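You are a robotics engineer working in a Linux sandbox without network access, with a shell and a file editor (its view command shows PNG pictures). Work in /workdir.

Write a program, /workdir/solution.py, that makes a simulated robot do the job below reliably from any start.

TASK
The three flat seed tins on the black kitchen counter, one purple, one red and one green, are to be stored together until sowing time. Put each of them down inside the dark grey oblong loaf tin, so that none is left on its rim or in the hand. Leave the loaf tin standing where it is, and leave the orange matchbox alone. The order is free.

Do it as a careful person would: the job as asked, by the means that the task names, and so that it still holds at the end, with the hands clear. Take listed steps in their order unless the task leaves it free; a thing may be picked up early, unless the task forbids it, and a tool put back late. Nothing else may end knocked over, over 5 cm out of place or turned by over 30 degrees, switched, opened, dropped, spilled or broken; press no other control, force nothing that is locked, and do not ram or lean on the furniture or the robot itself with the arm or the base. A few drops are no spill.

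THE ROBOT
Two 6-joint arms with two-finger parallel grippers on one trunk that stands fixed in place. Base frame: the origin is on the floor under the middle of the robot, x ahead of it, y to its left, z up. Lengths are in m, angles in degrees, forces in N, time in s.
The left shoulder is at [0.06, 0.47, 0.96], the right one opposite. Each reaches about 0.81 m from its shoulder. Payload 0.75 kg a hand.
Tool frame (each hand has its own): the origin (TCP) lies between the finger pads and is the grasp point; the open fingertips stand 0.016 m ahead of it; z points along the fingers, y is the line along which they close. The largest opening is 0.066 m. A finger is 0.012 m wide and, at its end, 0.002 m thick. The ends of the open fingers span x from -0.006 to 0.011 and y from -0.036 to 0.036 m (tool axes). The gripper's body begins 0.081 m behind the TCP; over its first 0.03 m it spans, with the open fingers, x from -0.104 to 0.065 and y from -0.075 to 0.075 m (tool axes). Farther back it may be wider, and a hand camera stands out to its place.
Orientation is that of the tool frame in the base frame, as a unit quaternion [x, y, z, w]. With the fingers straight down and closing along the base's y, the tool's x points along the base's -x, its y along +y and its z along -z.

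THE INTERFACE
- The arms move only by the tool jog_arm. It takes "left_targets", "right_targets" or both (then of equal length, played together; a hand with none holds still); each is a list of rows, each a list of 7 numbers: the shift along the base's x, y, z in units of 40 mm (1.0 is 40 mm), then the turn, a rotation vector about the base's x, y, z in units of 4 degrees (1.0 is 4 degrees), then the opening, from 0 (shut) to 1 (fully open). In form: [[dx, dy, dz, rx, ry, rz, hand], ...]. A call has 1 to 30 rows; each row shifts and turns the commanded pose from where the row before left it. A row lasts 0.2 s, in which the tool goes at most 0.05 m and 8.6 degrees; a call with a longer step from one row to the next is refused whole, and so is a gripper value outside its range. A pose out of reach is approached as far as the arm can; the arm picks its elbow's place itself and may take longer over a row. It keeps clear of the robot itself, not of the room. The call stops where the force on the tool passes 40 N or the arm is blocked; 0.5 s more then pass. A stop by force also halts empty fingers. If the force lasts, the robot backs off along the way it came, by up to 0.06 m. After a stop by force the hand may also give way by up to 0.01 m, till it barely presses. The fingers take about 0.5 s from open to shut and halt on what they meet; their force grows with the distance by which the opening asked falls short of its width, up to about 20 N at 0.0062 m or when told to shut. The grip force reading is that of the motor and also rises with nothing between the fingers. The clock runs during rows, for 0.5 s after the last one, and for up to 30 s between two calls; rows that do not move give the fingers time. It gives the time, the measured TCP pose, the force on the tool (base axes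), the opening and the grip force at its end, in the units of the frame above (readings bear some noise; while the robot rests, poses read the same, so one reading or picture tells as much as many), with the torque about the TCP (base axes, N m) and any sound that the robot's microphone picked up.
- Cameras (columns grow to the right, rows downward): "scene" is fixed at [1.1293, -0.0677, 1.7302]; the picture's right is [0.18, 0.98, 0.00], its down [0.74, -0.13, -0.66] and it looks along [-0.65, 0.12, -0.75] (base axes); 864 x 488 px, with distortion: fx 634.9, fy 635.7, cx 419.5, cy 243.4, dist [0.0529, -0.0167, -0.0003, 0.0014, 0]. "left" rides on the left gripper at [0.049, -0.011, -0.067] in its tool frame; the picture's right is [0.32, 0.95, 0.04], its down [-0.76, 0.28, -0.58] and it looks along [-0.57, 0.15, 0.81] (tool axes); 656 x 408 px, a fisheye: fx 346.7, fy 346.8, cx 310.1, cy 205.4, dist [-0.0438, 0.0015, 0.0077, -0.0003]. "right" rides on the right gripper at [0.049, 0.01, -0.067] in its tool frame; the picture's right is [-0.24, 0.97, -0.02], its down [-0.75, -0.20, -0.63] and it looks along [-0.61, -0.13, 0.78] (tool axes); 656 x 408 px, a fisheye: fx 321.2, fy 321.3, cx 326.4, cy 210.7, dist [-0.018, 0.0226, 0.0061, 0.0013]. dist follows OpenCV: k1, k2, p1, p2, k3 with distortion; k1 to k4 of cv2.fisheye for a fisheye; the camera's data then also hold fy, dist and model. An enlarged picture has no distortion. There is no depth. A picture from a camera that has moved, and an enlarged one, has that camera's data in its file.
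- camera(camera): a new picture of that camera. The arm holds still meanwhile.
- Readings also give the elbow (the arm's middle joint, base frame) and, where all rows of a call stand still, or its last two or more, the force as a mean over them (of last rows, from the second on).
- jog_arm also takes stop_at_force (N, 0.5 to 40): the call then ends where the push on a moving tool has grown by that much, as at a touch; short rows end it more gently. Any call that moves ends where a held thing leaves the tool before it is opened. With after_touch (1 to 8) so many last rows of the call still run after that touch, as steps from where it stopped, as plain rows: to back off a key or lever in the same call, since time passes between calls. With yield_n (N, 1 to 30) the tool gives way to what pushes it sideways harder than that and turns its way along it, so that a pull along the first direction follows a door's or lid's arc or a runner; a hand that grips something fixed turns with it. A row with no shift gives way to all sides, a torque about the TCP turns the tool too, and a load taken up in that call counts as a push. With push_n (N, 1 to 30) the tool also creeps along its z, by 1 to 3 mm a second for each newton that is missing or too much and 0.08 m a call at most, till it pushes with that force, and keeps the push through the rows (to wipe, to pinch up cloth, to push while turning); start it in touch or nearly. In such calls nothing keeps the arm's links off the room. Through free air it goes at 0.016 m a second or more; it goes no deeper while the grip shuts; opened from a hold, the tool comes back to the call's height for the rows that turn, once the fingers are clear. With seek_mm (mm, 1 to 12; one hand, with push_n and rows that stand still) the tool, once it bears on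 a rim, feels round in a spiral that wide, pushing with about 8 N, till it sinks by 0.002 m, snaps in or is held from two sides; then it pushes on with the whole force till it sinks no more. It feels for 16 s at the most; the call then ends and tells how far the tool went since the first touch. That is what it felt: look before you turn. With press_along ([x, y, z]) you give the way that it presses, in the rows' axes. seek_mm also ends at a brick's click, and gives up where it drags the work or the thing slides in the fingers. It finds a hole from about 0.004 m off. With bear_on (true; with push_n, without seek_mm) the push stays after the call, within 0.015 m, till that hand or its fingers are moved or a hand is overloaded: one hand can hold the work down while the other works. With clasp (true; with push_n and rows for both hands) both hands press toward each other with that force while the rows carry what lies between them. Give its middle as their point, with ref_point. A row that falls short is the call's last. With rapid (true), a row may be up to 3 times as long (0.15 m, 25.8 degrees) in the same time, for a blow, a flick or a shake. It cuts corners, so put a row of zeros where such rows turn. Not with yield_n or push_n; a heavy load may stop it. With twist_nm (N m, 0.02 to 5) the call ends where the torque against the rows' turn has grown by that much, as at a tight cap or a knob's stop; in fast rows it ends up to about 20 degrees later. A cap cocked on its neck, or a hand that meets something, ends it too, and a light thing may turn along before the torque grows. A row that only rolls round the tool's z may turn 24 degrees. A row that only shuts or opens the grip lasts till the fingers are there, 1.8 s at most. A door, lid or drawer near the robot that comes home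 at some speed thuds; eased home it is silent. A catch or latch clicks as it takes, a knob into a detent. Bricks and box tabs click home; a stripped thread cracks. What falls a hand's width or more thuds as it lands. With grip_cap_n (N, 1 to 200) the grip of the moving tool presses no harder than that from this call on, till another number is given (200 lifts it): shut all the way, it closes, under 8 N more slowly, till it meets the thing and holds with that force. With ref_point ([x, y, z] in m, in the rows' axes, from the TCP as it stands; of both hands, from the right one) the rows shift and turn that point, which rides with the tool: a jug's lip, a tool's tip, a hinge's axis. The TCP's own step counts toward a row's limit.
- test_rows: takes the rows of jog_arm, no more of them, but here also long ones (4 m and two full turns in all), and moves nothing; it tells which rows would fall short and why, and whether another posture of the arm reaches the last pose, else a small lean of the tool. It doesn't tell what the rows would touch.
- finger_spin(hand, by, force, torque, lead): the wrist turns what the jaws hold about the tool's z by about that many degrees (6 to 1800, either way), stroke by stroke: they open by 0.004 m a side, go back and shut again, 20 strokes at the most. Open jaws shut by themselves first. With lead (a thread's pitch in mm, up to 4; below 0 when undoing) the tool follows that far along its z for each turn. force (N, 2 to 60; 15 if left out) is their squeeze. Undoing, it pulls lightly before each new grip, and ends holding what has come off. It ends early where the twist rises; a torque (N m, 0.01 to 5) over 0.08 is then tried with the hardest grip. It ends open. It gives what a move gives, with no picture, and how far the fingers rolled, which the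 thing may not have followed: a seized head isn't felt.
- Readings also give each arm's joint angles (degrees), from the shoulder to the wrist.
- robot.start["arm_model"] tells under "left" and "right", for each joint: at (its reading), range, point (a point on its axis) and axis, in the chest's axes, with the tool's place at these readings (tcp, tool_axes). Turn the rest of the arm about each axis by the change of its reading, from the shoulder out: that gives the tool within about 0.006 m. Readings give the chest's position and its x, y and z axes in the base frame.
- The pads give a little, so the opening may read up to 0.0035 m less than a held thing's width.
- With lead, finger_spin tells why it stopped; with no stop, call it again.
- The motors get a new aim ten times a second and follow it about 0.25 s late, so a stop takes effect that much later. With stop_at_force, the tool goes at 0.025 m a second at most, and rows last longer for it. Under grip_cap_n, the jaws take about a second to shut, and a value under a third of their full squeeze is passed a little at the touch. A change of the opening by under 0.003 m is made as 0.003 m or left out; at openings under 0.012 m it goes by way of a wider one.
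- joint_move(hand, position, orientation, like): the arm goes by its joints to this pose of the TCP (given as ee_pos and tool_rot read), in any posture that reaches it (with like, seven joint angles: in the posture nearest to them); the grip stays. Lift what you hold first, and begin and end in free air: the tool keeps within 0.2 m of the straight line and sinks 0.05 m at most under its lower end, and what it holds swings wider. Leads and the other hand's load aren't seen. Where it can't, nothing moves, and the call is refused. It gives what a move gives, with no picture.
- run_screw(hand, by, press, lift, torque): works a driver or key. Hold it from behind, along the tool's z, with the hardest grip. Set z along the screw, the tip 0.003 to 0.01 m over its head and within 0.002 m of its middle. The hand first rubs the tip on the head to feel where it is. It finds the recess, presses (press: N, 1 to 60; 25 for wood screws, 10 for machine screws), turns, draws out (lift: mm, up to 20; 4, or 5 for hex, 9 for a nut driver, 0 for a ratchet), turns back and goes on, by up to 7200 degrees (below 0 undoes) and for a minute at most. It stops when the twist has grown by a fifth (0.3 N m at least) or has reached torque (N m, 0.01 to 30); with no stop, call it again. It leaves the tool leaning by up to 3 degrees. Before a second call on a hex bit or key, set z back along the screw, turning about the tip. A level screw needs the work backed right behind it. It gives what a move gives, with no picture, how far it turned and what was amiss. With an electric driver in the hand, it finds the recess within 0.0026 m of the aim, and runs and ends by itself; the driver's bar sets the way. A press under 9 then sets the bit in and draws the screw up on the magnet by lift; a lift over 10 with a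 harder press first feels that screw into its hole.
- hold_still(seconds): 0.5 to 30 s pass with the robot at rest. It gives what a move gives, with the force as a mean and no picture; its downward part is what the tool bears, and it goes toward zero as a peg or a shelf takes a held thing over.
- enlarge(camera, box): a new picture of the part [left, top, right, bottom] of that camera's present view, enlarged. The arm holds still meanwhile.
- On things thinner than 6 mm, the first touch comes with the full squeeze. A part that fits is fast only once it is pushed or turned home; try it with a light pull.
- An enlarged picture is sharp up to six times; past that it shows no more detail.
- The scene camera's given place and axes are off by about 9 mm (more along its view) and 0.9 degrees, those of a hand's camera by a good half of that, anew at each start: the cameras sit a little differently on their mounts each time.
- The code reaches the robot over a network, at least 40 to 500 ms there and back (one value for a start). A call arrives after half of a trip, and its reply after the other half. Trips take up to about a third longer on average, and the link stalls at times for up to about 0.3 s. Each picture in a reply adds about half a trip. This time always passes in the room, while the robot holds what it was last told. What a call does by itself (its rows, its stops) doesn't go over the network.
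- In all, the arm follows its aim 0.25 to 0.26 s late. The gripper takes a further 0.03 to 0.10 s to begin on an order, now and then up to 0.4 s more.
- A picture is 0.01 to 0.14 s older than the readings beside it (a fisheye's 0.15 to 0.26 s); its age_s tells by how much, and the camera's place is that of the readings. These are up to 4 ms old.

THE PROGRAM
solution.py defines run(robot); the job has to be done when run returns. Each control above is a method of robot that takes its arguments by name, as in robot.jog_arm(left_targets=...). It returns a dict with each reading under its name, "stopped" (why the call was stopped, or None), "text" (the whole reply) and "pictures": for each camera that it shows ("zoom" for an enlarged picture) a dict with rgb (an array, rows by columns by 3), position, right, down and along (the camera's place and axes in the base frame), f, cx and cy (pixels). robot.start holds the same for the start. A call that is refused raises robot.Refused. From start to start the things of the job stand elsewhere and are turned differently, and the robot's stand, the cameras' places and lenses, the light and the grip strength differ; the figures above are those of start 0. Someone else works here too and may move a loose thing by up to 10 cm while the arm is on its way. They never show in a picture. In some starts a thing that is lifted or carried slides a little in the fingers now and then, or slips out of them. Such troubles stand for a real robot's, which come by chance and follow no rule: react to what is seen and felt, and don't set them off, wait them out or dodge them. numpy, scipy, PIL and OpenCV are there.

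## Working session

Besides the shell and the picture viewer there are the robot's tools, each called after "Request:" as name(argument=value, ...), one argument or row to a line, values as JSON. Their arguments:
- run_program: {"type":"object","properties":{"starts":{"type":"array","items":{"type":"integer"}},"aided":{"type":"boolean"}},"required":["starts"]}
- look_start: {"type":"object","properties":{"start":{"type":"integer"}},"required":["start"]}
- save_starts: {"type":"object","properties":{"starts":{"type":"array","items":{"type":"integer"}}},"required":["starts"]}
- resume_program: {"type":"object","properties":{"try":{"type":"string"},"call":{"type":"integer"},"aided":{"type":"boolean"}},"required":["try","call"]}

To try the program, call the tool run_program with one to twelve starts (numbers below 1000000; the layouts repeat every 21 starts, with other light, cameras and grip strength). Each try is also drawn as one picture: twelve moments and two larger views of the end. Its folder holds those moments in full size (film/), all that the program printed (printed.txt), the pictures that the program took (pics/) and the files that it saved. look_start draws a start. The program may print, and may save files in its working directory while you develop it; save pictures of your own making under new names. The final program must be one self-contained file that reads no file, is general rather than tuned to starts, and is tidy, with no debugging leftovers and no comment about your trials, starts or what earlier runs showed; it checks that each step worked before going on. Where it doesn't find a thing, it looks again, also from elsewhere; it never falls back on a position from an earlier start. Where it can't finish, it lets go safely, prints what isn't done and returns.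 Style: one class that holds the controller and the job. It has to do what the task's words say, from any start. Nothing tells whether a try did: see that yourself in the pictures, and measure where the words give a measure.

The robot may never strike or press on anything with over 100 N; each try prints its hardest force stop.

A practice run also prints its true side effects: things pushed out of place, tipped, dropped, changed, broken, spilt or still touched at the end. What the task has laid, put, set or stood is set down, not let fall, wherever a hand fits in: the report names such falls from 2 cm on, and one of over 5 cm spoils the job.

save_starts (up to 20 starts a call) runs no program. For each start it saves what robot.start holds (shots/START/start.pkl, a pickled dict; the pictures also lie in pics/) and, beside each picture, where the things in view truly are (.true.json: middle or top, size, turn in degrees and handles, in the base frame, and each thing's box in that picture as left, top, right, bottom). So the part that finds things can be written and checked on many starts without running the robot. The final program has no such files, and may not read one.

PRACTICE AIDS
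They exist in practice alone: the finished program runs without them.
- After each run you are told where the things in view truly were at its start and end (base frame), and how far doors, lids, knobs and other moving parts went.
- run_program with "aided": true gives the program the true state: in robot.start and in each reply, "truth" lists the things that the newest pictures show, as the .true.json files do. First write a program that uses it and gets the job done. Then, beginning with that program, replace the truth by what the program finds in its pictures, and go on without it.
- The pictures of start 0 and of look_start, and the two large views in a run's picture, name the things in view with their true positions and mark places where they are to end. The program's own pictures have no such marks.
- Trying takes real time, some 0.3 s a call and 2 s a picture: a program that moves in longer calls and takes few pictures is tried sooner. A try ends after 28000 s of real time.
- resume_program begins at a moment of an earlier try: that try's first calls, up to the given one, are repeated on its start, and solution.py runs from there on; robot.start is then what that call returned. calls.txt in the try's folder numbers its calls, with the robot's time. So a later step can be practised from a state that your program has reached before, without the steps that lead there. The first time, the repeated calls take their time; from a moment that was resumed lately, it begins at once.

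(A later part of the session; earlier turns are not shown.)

View /workdir/pics/a.png

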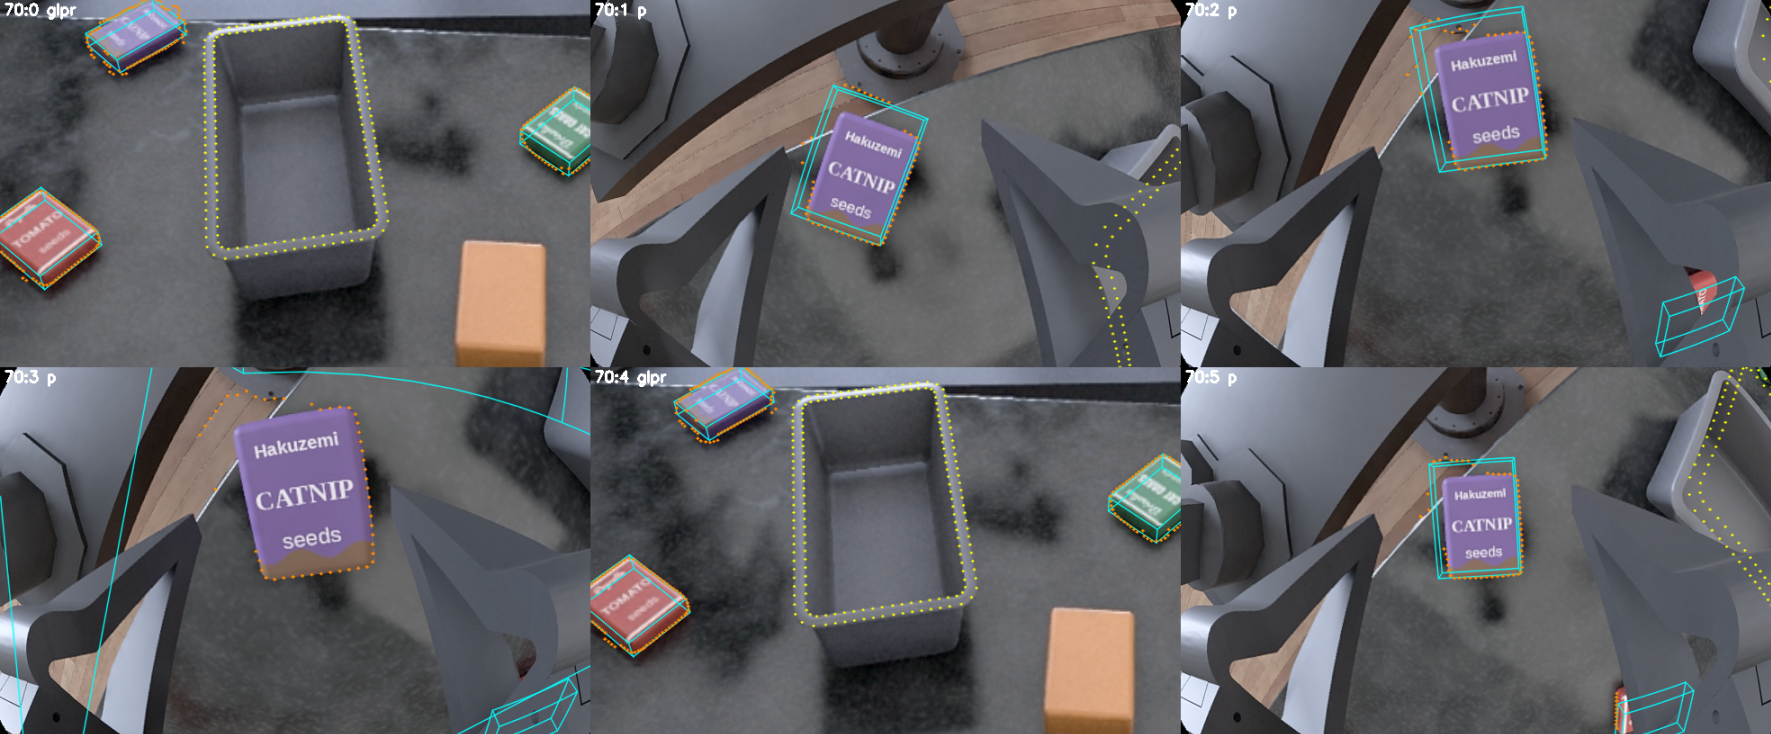

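```bash
cd /workdir && cat src/p1_geometry.py src/p2_vision.py
```

```text
"""Put the purple, red and green seed tins down inside the loaf tin.

The arms' readings and the cameras' given places are too rough for fingers that
open only a few millimetres wider than a tin. So one Gaussian belief holds their
errors together with the places and sizes of the things, and every picture refines
it. Grips and set-downs are searched over a height map of that belief.
Lengths are in m and angles in radians; poses are 4 x 4 matrices, and most functions
also take whole stacks of them.
"""
from itertools import product
from types import SimpleNamespace

import cv2
import numpy as np
from numpy.linalg import inv, norm
from scipy import ndimage
from scipy.spatial.transform import Rotation

MM, DEG = 0.001, np.pi / 180
UP = np.array([0.0, 0.0, 1.0])
RANDOM = np.random.default_rng(0)

# The arms. Joints: waist, upper arm from the vertical, elbow bend, three at the wrist.
HANDS = ("left", "right")
OTHER = dict(zip(HANDS, HANDS[::-1]))
SHOULDER = {"left": np.array([0.06, 0.47, 0.96]), "right": np.array([0.06, -0.47, 0.96])}
UPPER_ARM, FOREARM, WRIST_TO_TCP = 0.30585, 0.3, 0.19974
EASY_REACH, FULL_REACH = 0.572, 0.601   # from the shoulder to the wrist
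STRETCHED = 33 * DEG                    # the elbow's bend
FLOOR_REACH = 0.705                     # to a loaf tin whose floor the hand still gets down to
PARKED = np.array([0.14, 0.0, 0.18])
JOINT_STOPS = np.array([[-170, -90, 10, -173, 4, -173], [170, 80.5, 163, 173, 125, 173]]) * DEG
JOINT_COMFORT = np.array([[-120, -60, 18, -110, 18, -160], [120, 77, 150, 110, 119, 160]]) * DEG
JOINT_MIDDLE = np.array([0.0, 0.6, 0.7, 0.0, 1.6, 0.0])
JOINT_FRICTION = np.array([0.16, 1.05, 0.45, 0.2, 0.17, 0.18]) * DEG

# The gripper. A finger's sections: z, least x, most x, inner y, outer y (beyond half the gap).
FULL_GAP, PUSHING_GAP = 0.066, 0.004
FINGER = np.array([[16, 0.24, 10.15, -0.37, 1.48], [-30, -15.97, 19.2, 4.1, 21.65],
                   [-35, -19, 27, 4.5, 26], [-46, -26, 33, 6, 27], [-68, -26, 33, 7, 27]]) * MM
BODY = np.array([[-70, -60, -250], [40, 60, -70]]) * MM
BRACKET = np.array([[-104, -24, -125], [-40, 24, -86]]) * MM
PINCH = np.array([5.0, 0.0, 10.0]) * MM
PITCHES = np.array([-38, -28, -15, 0, 15, 28, 40]) * DEG

# The things. Hues: middle and tolerance in degrees; the band is the brown one on the purple tin.
TINS = ("purple", "red", "green")
HUES = {"purple": (263, 32), "red": (-2, 17), "green": (138, 36), "orange": (29, 14), "band": (348, 62)}
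TIN_EDGE = 5.5 * MM
FRICTION_RADIUS, SIDEWAYS_DRAG = 46 * MM, 0.4   # how a pushed tin resists turning and follows a slanting push
RIM_HALF, RIM_CORNER, WALL_INSET, LOAF_FLOOR = 4 * MM, 13.5 * MM, 18 * MM, 4.3 * MM

# How a tin may lie: its rise above the counter and its turns about x and y, and how sure its pose then is.
FLAT = {"ways": [(0, 0, 0)], "deviation": [0.1, 0.1, 0.1 * MM, 1, 0.1 * DEG, 0.1 * DEG]}
ANYHOW = {"ways": [(0.02, 0.2, 0.15), (0.02, -0.2, -0.15), (0.02, 0, 1.5), (0.03, 1.5, 0)],
          "deviation": [0.1, 0.1, 0.025, 1, 0.3, 0.3]}

# What may have become of a tin between two pictures: how far it may have shifted and turned,
# and how readily that is believed.
MM_AND_DEG = np.repeat([MM, DEG], 3)
AT_REST = {"drift": [0.2, 0.2, 0, 0.3, 0, 0] * MM_AND_DEG, "weight": 1.0}
NUDGED = {"drift": [6, 6, 4, 8, 8, 8] * MM_AND_DEG, "weight": 0.7}
SLID = {"drift": [7, 1, 7, 4, 20, 4] * MM_AND_DEG, "weight": 0.8}

# The job: attempts for each thing, the costs of plans that are not worth trying inside and outside
# the loaf tin, and where to look for what is missing (in the loaf tin's frame).
MOST_ATTEMPTS, AWKWARD, HOPELESS = 15, 90, 300
LOOKOUTS = np.array([[0, -5, 0], [0, 5, 0], [14, -8, 0], [14, 8, 0], [-14, -8, 0], [-14, 8, 0],
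                     [0, -20, 0], [0, 20, 0]]) / 100

# What is estimated, each with its mean and standard deviation before anything is seen.
# A size is given as width, length over width, height; a tin's pose as x, y, z and
# turns about z, x and y in the frame of whatever holds it.
UNKNOWNS = {
    "scene": (np.zeros(6), [10 * MM] * 3 + [0.7 * DEG] * 3),
    "counter": ([0.91], [12 * MM]),
    "tin size": ([0.055, 1.364, 0.018], [3 * MM, 0.015, 0.8 * MM]),
    "loaf size": ([0.13, 1.923, 0.07], [7 * MM, 0.015, 3 * MM]),
    "loaf": ([0.55, 0.0, 0.0], [0.3, 0.3, 1.0]),
    **{name: (np.zeros(6), np.ones(6)) for name in TINS},
    **{(hand, part): prior for hand in HANDS for part, prior in {
        "zeros": (np.zeros(6), np.array([1.5, 1.0, 1.0, 3.5, 2.5, 4.0]) * DEG),
        "gains": (np.full(6, -0.008), np.full(6, 0.012)),
        "base": (np.zeros(3), np.full(3, 7 * MM)),
        "tool": (np.array([-1.3, 0.0, -1.5]) * MM, np.full(3, 2 * MM)),
        "play": (np.zeros(6), np.array([1.2 * MM] * 3 + [0.35 * DEG] * 3)),
        "mount": (np.zeros(6), [4.5 * MM] * 3 + [0.35 * DEG] * 3)}.items()},
}
SLOT = {name: slice(end - len(mean), end) for (name, (mean, _)), end in
        zip(UNKNOWNS.items(), np.cumsum([len(mean) for mean, _ in UNKNOWNS.values()]))}
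NO_FIT = SimpleNamespace(support=0.0)


# ---------------------------------------------------------------- geometry

def unit(vectors):
    return vectors / np.maximum(norm(vectors, axis=-1, keepdims=True), 1e-12)


def shift(by):
    result = np.tile(np.eye(4), np.shape(by)[:-1] + (1, 1))
    result[..., :3, 3] = by
    return result


def turn(axis, angle):
    """The pose that turns about the axis "x", "y" or "z"."""
    i, j = {"x": (1, 2), "y": (2, 0), "z": (0, 1)}[axis]
    result = np.tile(np.eye(4), np.shape(angle) + (1, 1))
    result[..., i, i] = result[..., j, j] = np.cos(angle)
    result[..., j, i], result[..., i, j] = np.sin(angle), -np.sin(angle)
    return result


def make_pose(axes, place):
    result = shift(np.broadcast_to(place, axes.shape[:-1]))
    result[..., :3, :3] = axes
    return result


def nudge(six):
    """The pose of a shift and a rotation vector."""
    return make_pose(Rotation.from_rotvec(six[..., 3:]).as_matrix(), six[..., :3])


def origin(pose):
    return pose[..., :3, 3]


def transform(pose, points):
    return points @ pose[..., :3, :3].swapaxes(-1, -2) + pose[..., None, :3, 3]


def turn_between(first, second):
    return Rotation.from_matrix(second[:3, :3] @ first[:3, :3].T).as_rotvec()


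def far_apart(first, second):
    return norm(origin(first) - origin(second)) > 12 * MM or norm(turn_between(first, second)) > 8 * DEG


def lattice(low, high, counts):
    return np.stack(np.meshgrid(*map(np.linspace, low, high, counts)), -1).reshape(-1, 3)


def outside_rim(points, size):
    """How far points (in the loaf tin's frame) lie outside the middle line of its rim."""
    beyond = abs(points[..., :2]) - (size[:2] / 2 - RIM_HALF - RIM_CORNER)
    return norm(np.maximum(beyond, 0), axis=-1) + np.minimum(beyond.max(-1), 0) - RIM_CORNER


def rim_line(size):
    """Points all round the middle line of the rim, in the loaf tin's frame."""
    quarter = ([(1, t, 1, 0) for t in np.linspace(0.04, 0.96, 13)]
               + [(1, 1, np.cos(a), np.sin(a)) for a in np.array([15, 45, 75]) * DEG]
               + [(t, 1, 0, 1) for t in np.linspace(0.92, 0.08, 7)])
    half = np.r_[quarter, np.array(quarter[::-1]) * [-1, 1, -1, 1]]
    ring = np.r_[half, -half]
    flat = ring[:, :2] * (size[..., None, :2] / 2 - RIM_HALF - RIM_CORNER) + ring[:, 2:] * RIM_CORNER
    return np.concatenate([flat, np.zeros_like(flat[..., :1]) + size[..., None, 2:]], -1)


def miss_angles(eye, rays, size):
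    """By what angle rays from the pose eye (in a tin's frame) miss the tin; negative if they hit."""
    edges = np.array([[1, 0, 0], [0, 1, 0], [0, 0, 1], [1, 1, 0], [1, -1, 0],
                      [1, 0, 1], [1, 0, -1], [0, 1, 1], [0, 1, -1]], float)
    normals = unit(np.cross((rays @ eye[..., :3, :3].swapaxes(-1, -2))[..., None, :], edges))
    reach = abs(normals) @ (size / 2 - TIN_EDGE)[..., None, :, None]
    miss = (abs(normals @ origin(eye)[..., None, :, None]) - reach).max((-1, -2)) - TIN_EDGE
    return miss / norm(origin(eye), axis=-1, keepdims=True)


def box_top(pose, size, ground):
    """The height of a box's upper side over the points ground (z = 0); 0 beside it."""
    local, upward = transform(inv(pose), ground), pose[2, :3] + 1e-9
    middle, half = -local / upward, size / 2 / abs(upward)
    top, bottom = (middle + half).min(-1), (middle - half).max(-1)
    return np.where(top > bottom, top, 0)


def finger_corners(gap):
    """The corners of the fingers' sections in the tool frame, by finger, section and corner."""
    one = np.stack([FINGER[:, [x, y, 0]] for x, y in ((2, 4), (2, 3), (1, 3), (1, 4))], 1)
    one = one + [0, gap / 2, 0]
    return np.stack([one, one * [1, -1, 1]])


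def gripper_points(gap, lens):
    """Points that cover the fingers, their rail, the housing, the bracket and the camera at lens."""
    corners = finger_corners(gap)
    parts = [np.linspace(corners[:, k], corners[:, k + 1], count, endpoint=False).reshape(-1, 3)
             for k, count in enumerate((11, 1, 2, 4))]
    parts.append(lattice([-20, -75, -68], [30, 75, -68], (2, 13, 1)) * MM)
    parts.append(lattice([-26, -75, -96], [33, 75, -81], (2, 13, 2)) * MM)
    parts.append(lattice([-12, -75, -96], [19, 75, -68], (3, 2, 2)) * MM)
    parts.append(lattice([-28, -36, -125], [33, 36, -110], (2, 5, 2)) * MM)
    parts.append(lattice([-104, -24, -86], [-80, 24, -86], (3, 4, 1)) * MM)
    parts.append(lattice([-104, -24, -110], [-40, 24, -110], (6, 2, 1)) * MM)
    parts.append(lattice([-6, -12, -12], [18, 12, 4], (2, 3, 2)) * MM + lens)
    return np.concatenate(parts)


def tin_points(size):
    half = size / 2 - [1 * MM, 1 * MM, 0]
    return lattice(-half, half, (4, 6, 2))


def tin_surface(size):
    """Points on a tin's rounded edges, enough to draw its outline."""
    core = lattice(TIN_EDGE - size / 2, size / 2 - TIN_EDGE, (4, 5, 2))
    return (core[:, None] + TIN_EDGE * unit(lattice([-1] * 3, [1] * 3, (3, 3, 3)))).reshape(-1, 3)


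def forward(hand, joints):
    """The tool's pose at these joint angles."""
    waist, shoulder, elbow, roll, bend, spin = np.moveaxis(joints, -1, 0)
    return (shift(SHOULDER[hand]) @ turn("z", waist) @ turn("y", shoulder) @ shift(UPPER_ARM * UP)
            @ turn("y", elbow) @ shift(FOREARM * UP)
            @ turn("z", roll) @ turn("y", bend) @ turn("z", spin) @ shift(WRIST_TO_TCP * UP))


def inverse(hand, tool):
    """The joint angles for a tool pose; the elbow's bend is negative beyond reach."""
    x, y, z = np.moveaxis(origin(tool) - WRIST_TO_TCP * tool[..., :3, 2] - SHOULDER[hand], -1, 0)
    cosine = (x * x + y * y + z * z - UPPER_ARM ** 2 - FOREARM ** 2) / (2 * UPPER_ARM * FOREARM)
    waist, elbow = np.arctan2(y, x), np.arccos(np.clip(cosine, -1, 1))
    shoulder = (np.arctan2(np.hypot(x, y), z)
                - np.arctan2(FOREARM * np.sin(elbow), UPPER_ARM + FOREARM * np.cos(elbow)))
    wrist = turn("y", -shoulder - elbow) @ turn("z", -waist) @ tool
    return np.stack([waist, shoulder, elbow - 2 * np.maximum(cosine - 1, 0),
                     np.arctan2(wrist[..., 1, 2], wrist[..., 0, 2]),
                     np.arccos(np.clip(wrist[..., 2, 2], -1, 1)),
                     np.arctan2(wrist[..., 2, 1], -wrist[..., 2, 0])], -1)


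def lean_to_reach(hand, tool, reach):
    """The pose leant about its TCP just so far that the wrist is within reach of the shoulder."""
    out, along = origin(tool) - SHOULDER[hand], tool[..., :3, 2]
    far = norm(out, axis=-1, keepdims=True)
    allowed = (far ** 2 + WRIST_TO_TCP ** 2 - reach ** 2) / (2 * far * WRIST_TO_TCP)
    present = (along * out).sum(-1, keepdims=True) / far
    excess = np.maximum(np.arccos(np.clip(present, -1, 1)) - np.arccos(np.clip(allowed, -1, 1)), 0)
    lean = Rotation.from_rotvec(unit(np.cross(along, out)) * excess).as_matrix()
    return make_pose(lean @ tool[..., :3, :3], origin(tool))


def sag(joints):
    """How far the commands have to lead the joints to bear the arm's weight."""
    upper, fore = np.sin(joints[1]), np.sin(joints[1] + joints[2])
    return np.array([0, -1.3 * upper - 0.6 * fore, -0.45, 0, 0, 0]) * DEG


# ---------------------------------------------------------------- searching and estimating

def search(cost, low, high, count=4000):
    """The cheapest row of numbers between low and high, and its cost, by breeding random rows."""
    low, high = np.array(low, float), np.array(high, float)
    pool = RANDOM.uniform(low, high, (count, len(low)))
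    costs = cost(pool)
    for generation, parents in enumerate((80, 60, 40, 25, 15, 10, 5, 3)):
        best = np.argsort(costs)[:parents]
        young = pool[RANDOM.choice(best, count // 4)]
        young = np.clip(RANDOM.normal(young, (high - low) * 0.08 * 0.64 ** generation), low, high)
        pool, costs = np.r_[pool[best], young], np.r_[costs[best], cost(young)]
    return pool[costs.argmin()], costs.min()


def best_of(fits):
    return max([NO_FIT, *fits], key=lambda fit: fit.support)


def restarted(belief, name, mean, deviation):
    """The belief with one unknown begun anew."""
    result, slot = SimpleNamespace(mean=belief.mean.copy(), cov=belief.cov.copy()), SLOT[name]
    result.mean[slot], result.cov[slot], result.cov[:, slot] = mean, 0, 0
    result.cov[slot, slot] = np.diag(np.square(deviation))
    return result


def loosened(belief, name, deviation, keep=1.0):
    """The belief after one unknown has faded to the share keep and drifted by chance."""
    scale, slot = np.ones(len(belief.mean)), SLOT[name]
    scale[slot] = keep
    result = SimpleNamespace(mean=belief.mean * scale, cov=belief.cov * np.outer(scale, scale))
    result.cov[slot, slot] += np.diag(np.square(deviation))
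    return result


def updated(belief, residuals):
    """The belief after a measurement with outliers, with what is left of the residuals (misses)
    and how unlikely the change was (surprise). residuals(states) are in standard deviations."""
    root, count = np.linalg.cholesky(belief.cov), len(belief.mean)
    change, probes, scale = np.zeros(count), np.r_[np.zeros((1, count)), 1e-4 * root.T], None
    for _ in range(25):
        values = residuals(belief.mean + root @ change + probes)
        misses, slopes = values[0], (values[1:] - values[0]) / 1e-4
        scale = max(0.5, np.percentile(abs(misses), 80) if scale is None else 0.55 * scale)
        weighted = slopes / (1 + (misses / scale) ** 2) / max(1.0, scale) ** 2
        information = np.eye(count) + weighted @ slopes.T
        step = np.linalg.solve(information, -change - weighted @ misses)
        change += step
        if scale == 0.5 and step @ information @ step < 0.02:
            break
    mean, cov = belief.mean + root @ change, root @ np.linalg.solve(information, root.T)
    return SimpleNamespace(mean=mean, cov=(cov + cov.T) / 2, misses=residuals(mean),
                           surprise=change @ change)


# ---------------------------------------------------------------- pictures

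def given_pose(picture):
    return make_pose(np.c_[picture["right"], picture["down"], picture["along"]], picture["position"])


def project(picture, points):
    """The pixels of points in the camera's frame."""
    x, y, z = np.moveaxis(points, -1, 0)
    k = picture.get("dist")
    if picture.get("model") == "fisheye":
        radius = np.maximum(np.hypot(x, y), 1e-9)
        angle = np.minimum(np.arctan2(radius, z), 1.6)
        scale = angle * np.polyval([*k[::-1], 1], angle ** 2) / radius
        x, y = x * scale, y * scale
    else:
        x, y = x / np.maximum(z, 1e-3), y / np.maximum(z, 1e-3)
        if k is not None:
            r2 = np.minimum(x * x + y * y, 1.5)
            scale = np.polyval([k[4], k[1], k[0], 1], r2)
            x, y = (x * scale + 2 * k[2] * x * y + k[3] * (r2 + 2 * x * x),
                    y * scale + 2 * k[3] * x * y + k[2] * (r2 + 2 * y * y))
    return np.stack([picture["f"] * x + picture["cx"],
                     picture.get("fy", picture["f"]) * y + picture["cy"]], -1)


def rays_of(picture, pixels):
    """The unit rays of pixels in the camera's frame."""
    flat = (pixels - [picture["cx"], picture["cy"]]) / picture["f"]
    for _ in range(8):
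        radius = norm(flat, axis=1, keepdims=True)
        if picture.get("model") == "fisheye":
            rays = np.c_[flat * np.sinc(radius / np.pi), np.cos(radius)]
        else:
            rays = np.c_[flat, np.ones(len(flat))]
        flat = flat + (pixels - project(picture, rays)) / picture["f"]
    return unit(rays)


def on_level(eye, rays, height):
    """Where rays from the pose eye meet a level plane."""
    rays = rays @ eye[:3, :3].T
    return origin(eye) + rays * (height - eye[2, 3]) / np.minimum(rays[:, 2:], -0.02)


def sample(image, pixels):
    pixels = np.clip(pixels, -9, 9999).astype(np.float32)
    values = cv2.remap(image, pixels.reshape(-1, pixels.shape[-2], 2), None, cv2.INTER_LINEAR,
                       borderMode=cv2.BORDER_REPLICATE)
    return values.reshape(pixels.shape[:-1] + image.shape[2:])


def hull_of(pixels):
    return cv2.convexHull(np.clip(pixels.reshape(-1, 2), -9999, 9999).astype(np.float32))[:, 0].astype(float)


def paint_hull(image, pixels, value=1):
    cv2.fillConvexPoly(image, np.round(hull_of(pixels)).astype(np.int32), value)


def white_balanced(picture):
    rgb = picture["rgb"].astype(np.float32) / 255
    some = rgb[::4, ::4].reshape(-1, 3)
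    top = some.max(1)
    grey = some[(top > 0.06) & (top < 0.9) & (np.ptp(some, axis=1) < 0.3 * top)]
    cast = np.median(grey / grey.mean(1, keepdims=True), 0) if len(grey) else 1
    return cv2.GaussianBlur(rgb / cast, (0, 0), 0.8)


def cleaned(mask, closing):
    mask = cv2.morphologyEx(mask.astype(np.uint8), cv2.MORPH_OPEN, np.ones((2, 2)))
    return cv2.morphologyEx(mask, cv2.MORPH_CLOSE, np.ones((closing, closing)))


def colour_patches(rgb, colour):
    """How much of a colour each pixel has, and the convex hulls of its patches with their stripes."""
    hue, saturation, value = cv2.split(cv2.cvtColor(rgb, cv2.COLOR_RGB2HSV))

    def within(name, more=0):
        return abs((hue - HUES[name][0] + 180) % 360 - 180) < HUES[name][1] + more

    akin = within(colour, 8)
    if colour == "purple":
        akin |= within("band") & ~(within("red", -4) & (saturation > 0.42))
    tint, paleness = saturation * value * akin, (1 - saturation) * value
    core = cleaned(within(colour) & (saturation > 0.17) & (tint > 0.065), 5)
    count, labels, boxes, _ = cv2.connectedComponentsWithStats(core)
    hulls, taken = [], np.zeros(core.shape, np.uint8)
    for label in sorted(range(1, count), key=lambda k: -boxes[k, 4]):
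        left, top, width, height, area = boxes[label]
        if area < 100:
            break
        size = np.sqrt(area)
        pad = int(0.3 * size) + 3
        part = slice(max(top - pad, 0), top + height + pad), slice(max(left - pad, 0), left + width + pad)
        patch, pale = labels[part] == label, paleness[part]
        level = np.percentile(tint[part][patch], 70)
        away = cv2.distanceTransform((~patch).astype(np.uint8), cv2.DIST_L2, 3) / size
        around = (away > 0.15) & (away < 0.3)
        if level < 0.085 or not around.any() or taken[part][patch].mean() > 0.5:
            continue
        faintest = max(0.045, (0.33 if colour == "red" else 0.22) * level)
        whole = (away < 0.25) & (tint[part] > faintest) & (saturation[part] > 0.17)
        if colour == "red":
            warmth = (hue[part] + 180) % 360
            whole &= warmth < np.percentile(warmth[patch], 70) + 8
        white = np.percentile(pale[away < 0.1], 99.5)
        dull = max(np.percentile(pale[around], 70), np.median(pale[patch]))
        if colour != "purple" and white > dull + 0.15:
            whole |= (pale > (white + dull) / 2) & (away < 0.13)
        pieces = cv2.connectedComponents(cleaned(whole, 2 * int(0.05 * size) + 3))[1]
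        votes = np.bincount(pieces[patch & (pieces > 0)], minlength=1)
        if votes.any():
            hulls.append(hull_of(np.argwhere(pieces == votes.argmax())[:, ::-1] + [part[1].start, part[0].start]))
            paint_hull(taken, hulls[-1])
    return tint, hulls


def sharp_outline(rgb, tint, hull, spacing):
    """Points round a hull, each moved onto the outermost edge near it that has the tint behind it."""
    ring = np.r_[hull, hull[:1]]
    arc = np.r_[0, np.cumsum(norm(np.diff(ring, axis=0), axis=1))]
    at = np.linspace(0, arc[-1], int(np.clip(arc[-1] / spacing, 8, 90)), endpoint=False)
    pixels = np.c_[np.interp(at, arc, ring[:, 0]), np.interp(at, arc, ring[:, 1])]
    along = unit(np.roll(pixels, -1, 0) - np.roll(pixels, 1, 0))
    outward = along[:, ::-1] * [1, -1]
    reach = 3.5 + 0.5 * spacing
    steps = np.arange(-reach, reach, 0.25)
    lines = np.stack([(pixels + k * along)[:, None] + steps[:, None] * outward[:, None] for k in range(-2, 3)])
    change = ndimage.gaussian_filter1d(sample(rgb, lines).mean(0), 2, axis=1, order=1) * 4
    fading = ndimage.gaussian_filter1d(sample(tint, lines).mean(0), 2, axis=1, order=1) * -4
    contrast = 0.5 * norm(change, axis=2)
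    edge = fading + np.where(change.sum(2) < 0, contrast, np.minimum(contrast, 1.5 * fading))
    behind = sample(tint, pixels[:, None] - np.linspace(0, 3 * spacing, 12)[:, None] * outward[:, None]).max(1)
    peaks = (edge > np.roll(edge, 1, 1)) & (edge >= np.roll(edge, -1, 1)) & (behind[:, None] > 0.05)
    peaks &= edge > np.maximum(0.3 * edge.max(1, keepdims=True), 0.04 * np.percentile(behind, 70))
    peaks[:, :2] = peaks[:, -2:] = False
    return (pixels + steps[::-1][peaks[:, ::-1].argmax(1), None] * outward)[peaks.any(1)]


def edge_field(picture):
    """Each pixel's edge as a vector at twice the gradient's angle, of a length below 1."""
    smooth = cv2.GaussianBlur(picture["rgb"].astype(np.float32), (0, 0), 1.2)
    gx, gy = cv2.Sobel(smooth, -1, 1, 0, scale=1 / 8), cv2.Sobel(smooth, -1, 0, 1, scale=1 / 8)
    steep = np.sqrt((gx * gx + gy * gy).mean(2))
    field = np.stack([(gx * gx - gy * gy).mean(2), (2 * gx * gy).mean(2)], 2)
    return field / (steep * (steep + 3) + 1e-6)[..., None]


def edge_strength(field, pixels, normals):
    x, y = np.moveaxis(normals, -1, 0)
    return (sample(field, pixels) * np.stack([x * x - y * y, 2 * x * y], -1)).sum(-1)


def finger_edges(gap):
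    """Points on those edges of the fingers that the hand's camera sees, and their directions."""
    points, directions = [], []
    for tip, root in finger_corners(gap)[:, :2]:
        for a, b, count in ((tip[0], root[0], 14), (tip[1], root[1], 14), (tip[2], root[2], 14),
                            (tip[1], tip[2], 6)):
            points.append(a + np.linspace(0.1, 0.85, count)[:, None] * (b - a))
            directions.append(np.tile(unit(b - a), (count, 1)))
    return np.concatenate(points), np.concatenate(directions)


def find_rims(view, eye, height, size, middle, reach):
    """The places (x, y, turn) of the brightest oblong rings on a level plane, within reach of middle."""
    cell = 2.5 * MM
    half = int((norm(reach) + 0.62 * size[1]) / cell)
    flat = lattice([-half * cell] * 2 + [0], [half * cell] * 2 + [0], (2 * half + 1,) * 2 + (1,))
    flat = flat.reshape(2 * half + 1, -1, 3)
    plan = sample(view.shade, project(view.picture, transform(inv(eye), flat + [*middle, height])))
    plan, allowed = cv2.GaussianBlur(plan, (0, 0), 0.7), np.all(abs(flat[..., :2]) < reach, -1)
    angles, scores = np.arange(0, 180, 2.5), []
    for angle in angles:
        warp = cv2.getRotationMatrix2D((half, half), angle, 1)
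        turned = cv2.warpAffine(plan, warp, plan.shape, borderMode=cv2.BORDER_REPLICATE)
        lines, score = [], 0
        for axis, length in ((1, size[1]), (0, size[0])):
            rises = [np.tanh((turned - np.roll(turned, k, axis)) / 0.15) for k in (-3, 3)]
            ridge = 0.5 * np.minimum(*rises) + 0.25 * sum(rises)
            lines.append(ndimage.uniform_filter1d(ridge, int(0.75 * length / cell) | 1, 1 - axis))
        for scale in np.arange(0.88, 1.13, 0.03):
            cells = np.round((scale * size[:2] / 2 - RIM_HALF) / cell).astype(int)
            sides = [np.roll(lines[k], way * cells[k], 1 - k) for k in (0, 1) for way in (-1, 1)]
            score = np.maximum(score, sum(sides) / 8 + np.minimum.reduce(sides) / 2)
        scores.append(cv2.warpAffine(score, warp, plan.shape, flags=cv2.WARP_INVERSE_MAP))
    best, turns, places = np.max(scores, 0) * allowed, angles[np.argmax(scores, 0)], []
    faintest = max(0.6 * best.max(), 0.15)
    while best.max() > faintest and len(places) < 5:
        spot = np.unravel_index(best.argmax(), best.shape)
        places.append(np.r_[flat[spot][:2] + middle, turns[spot] * DEG])
        best[norm(flat - flat[spot], axis=-1) < 0.015] = 0
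    return places


def ridge_profiles(view, points, along, across, steps):
    """How much it looks like the rim's bright flange at each step across from each point (camera frame)."""
    shade = np.mean([sample(view.shade, project(
        view.picture, (points + k * MM * along)[:, None] + steps[:, None] * across[:, None]))
        for k in range(-3, 4)], 0)
    step = steps[1] - steps[0]
    slope = ndimage.gaussian_filter1d(shade, 0.6 * MM / step, axis=1, order=1) * MM / step
    slope /= abs(slope) + 0.04
    cells = int(0.95 * RIM_HALF / step)
    rise, drop = np.roll(slope, cells, 1), -np.roll(slope, -cells, 1)
    ridge = (np.maximum(rise, -0.3 * rise) + np.maximum(drop, -0.3 * drop)) / 2
    ridge[:, :cells] = ridge[:, -cells:] = 0
    return ridge
```

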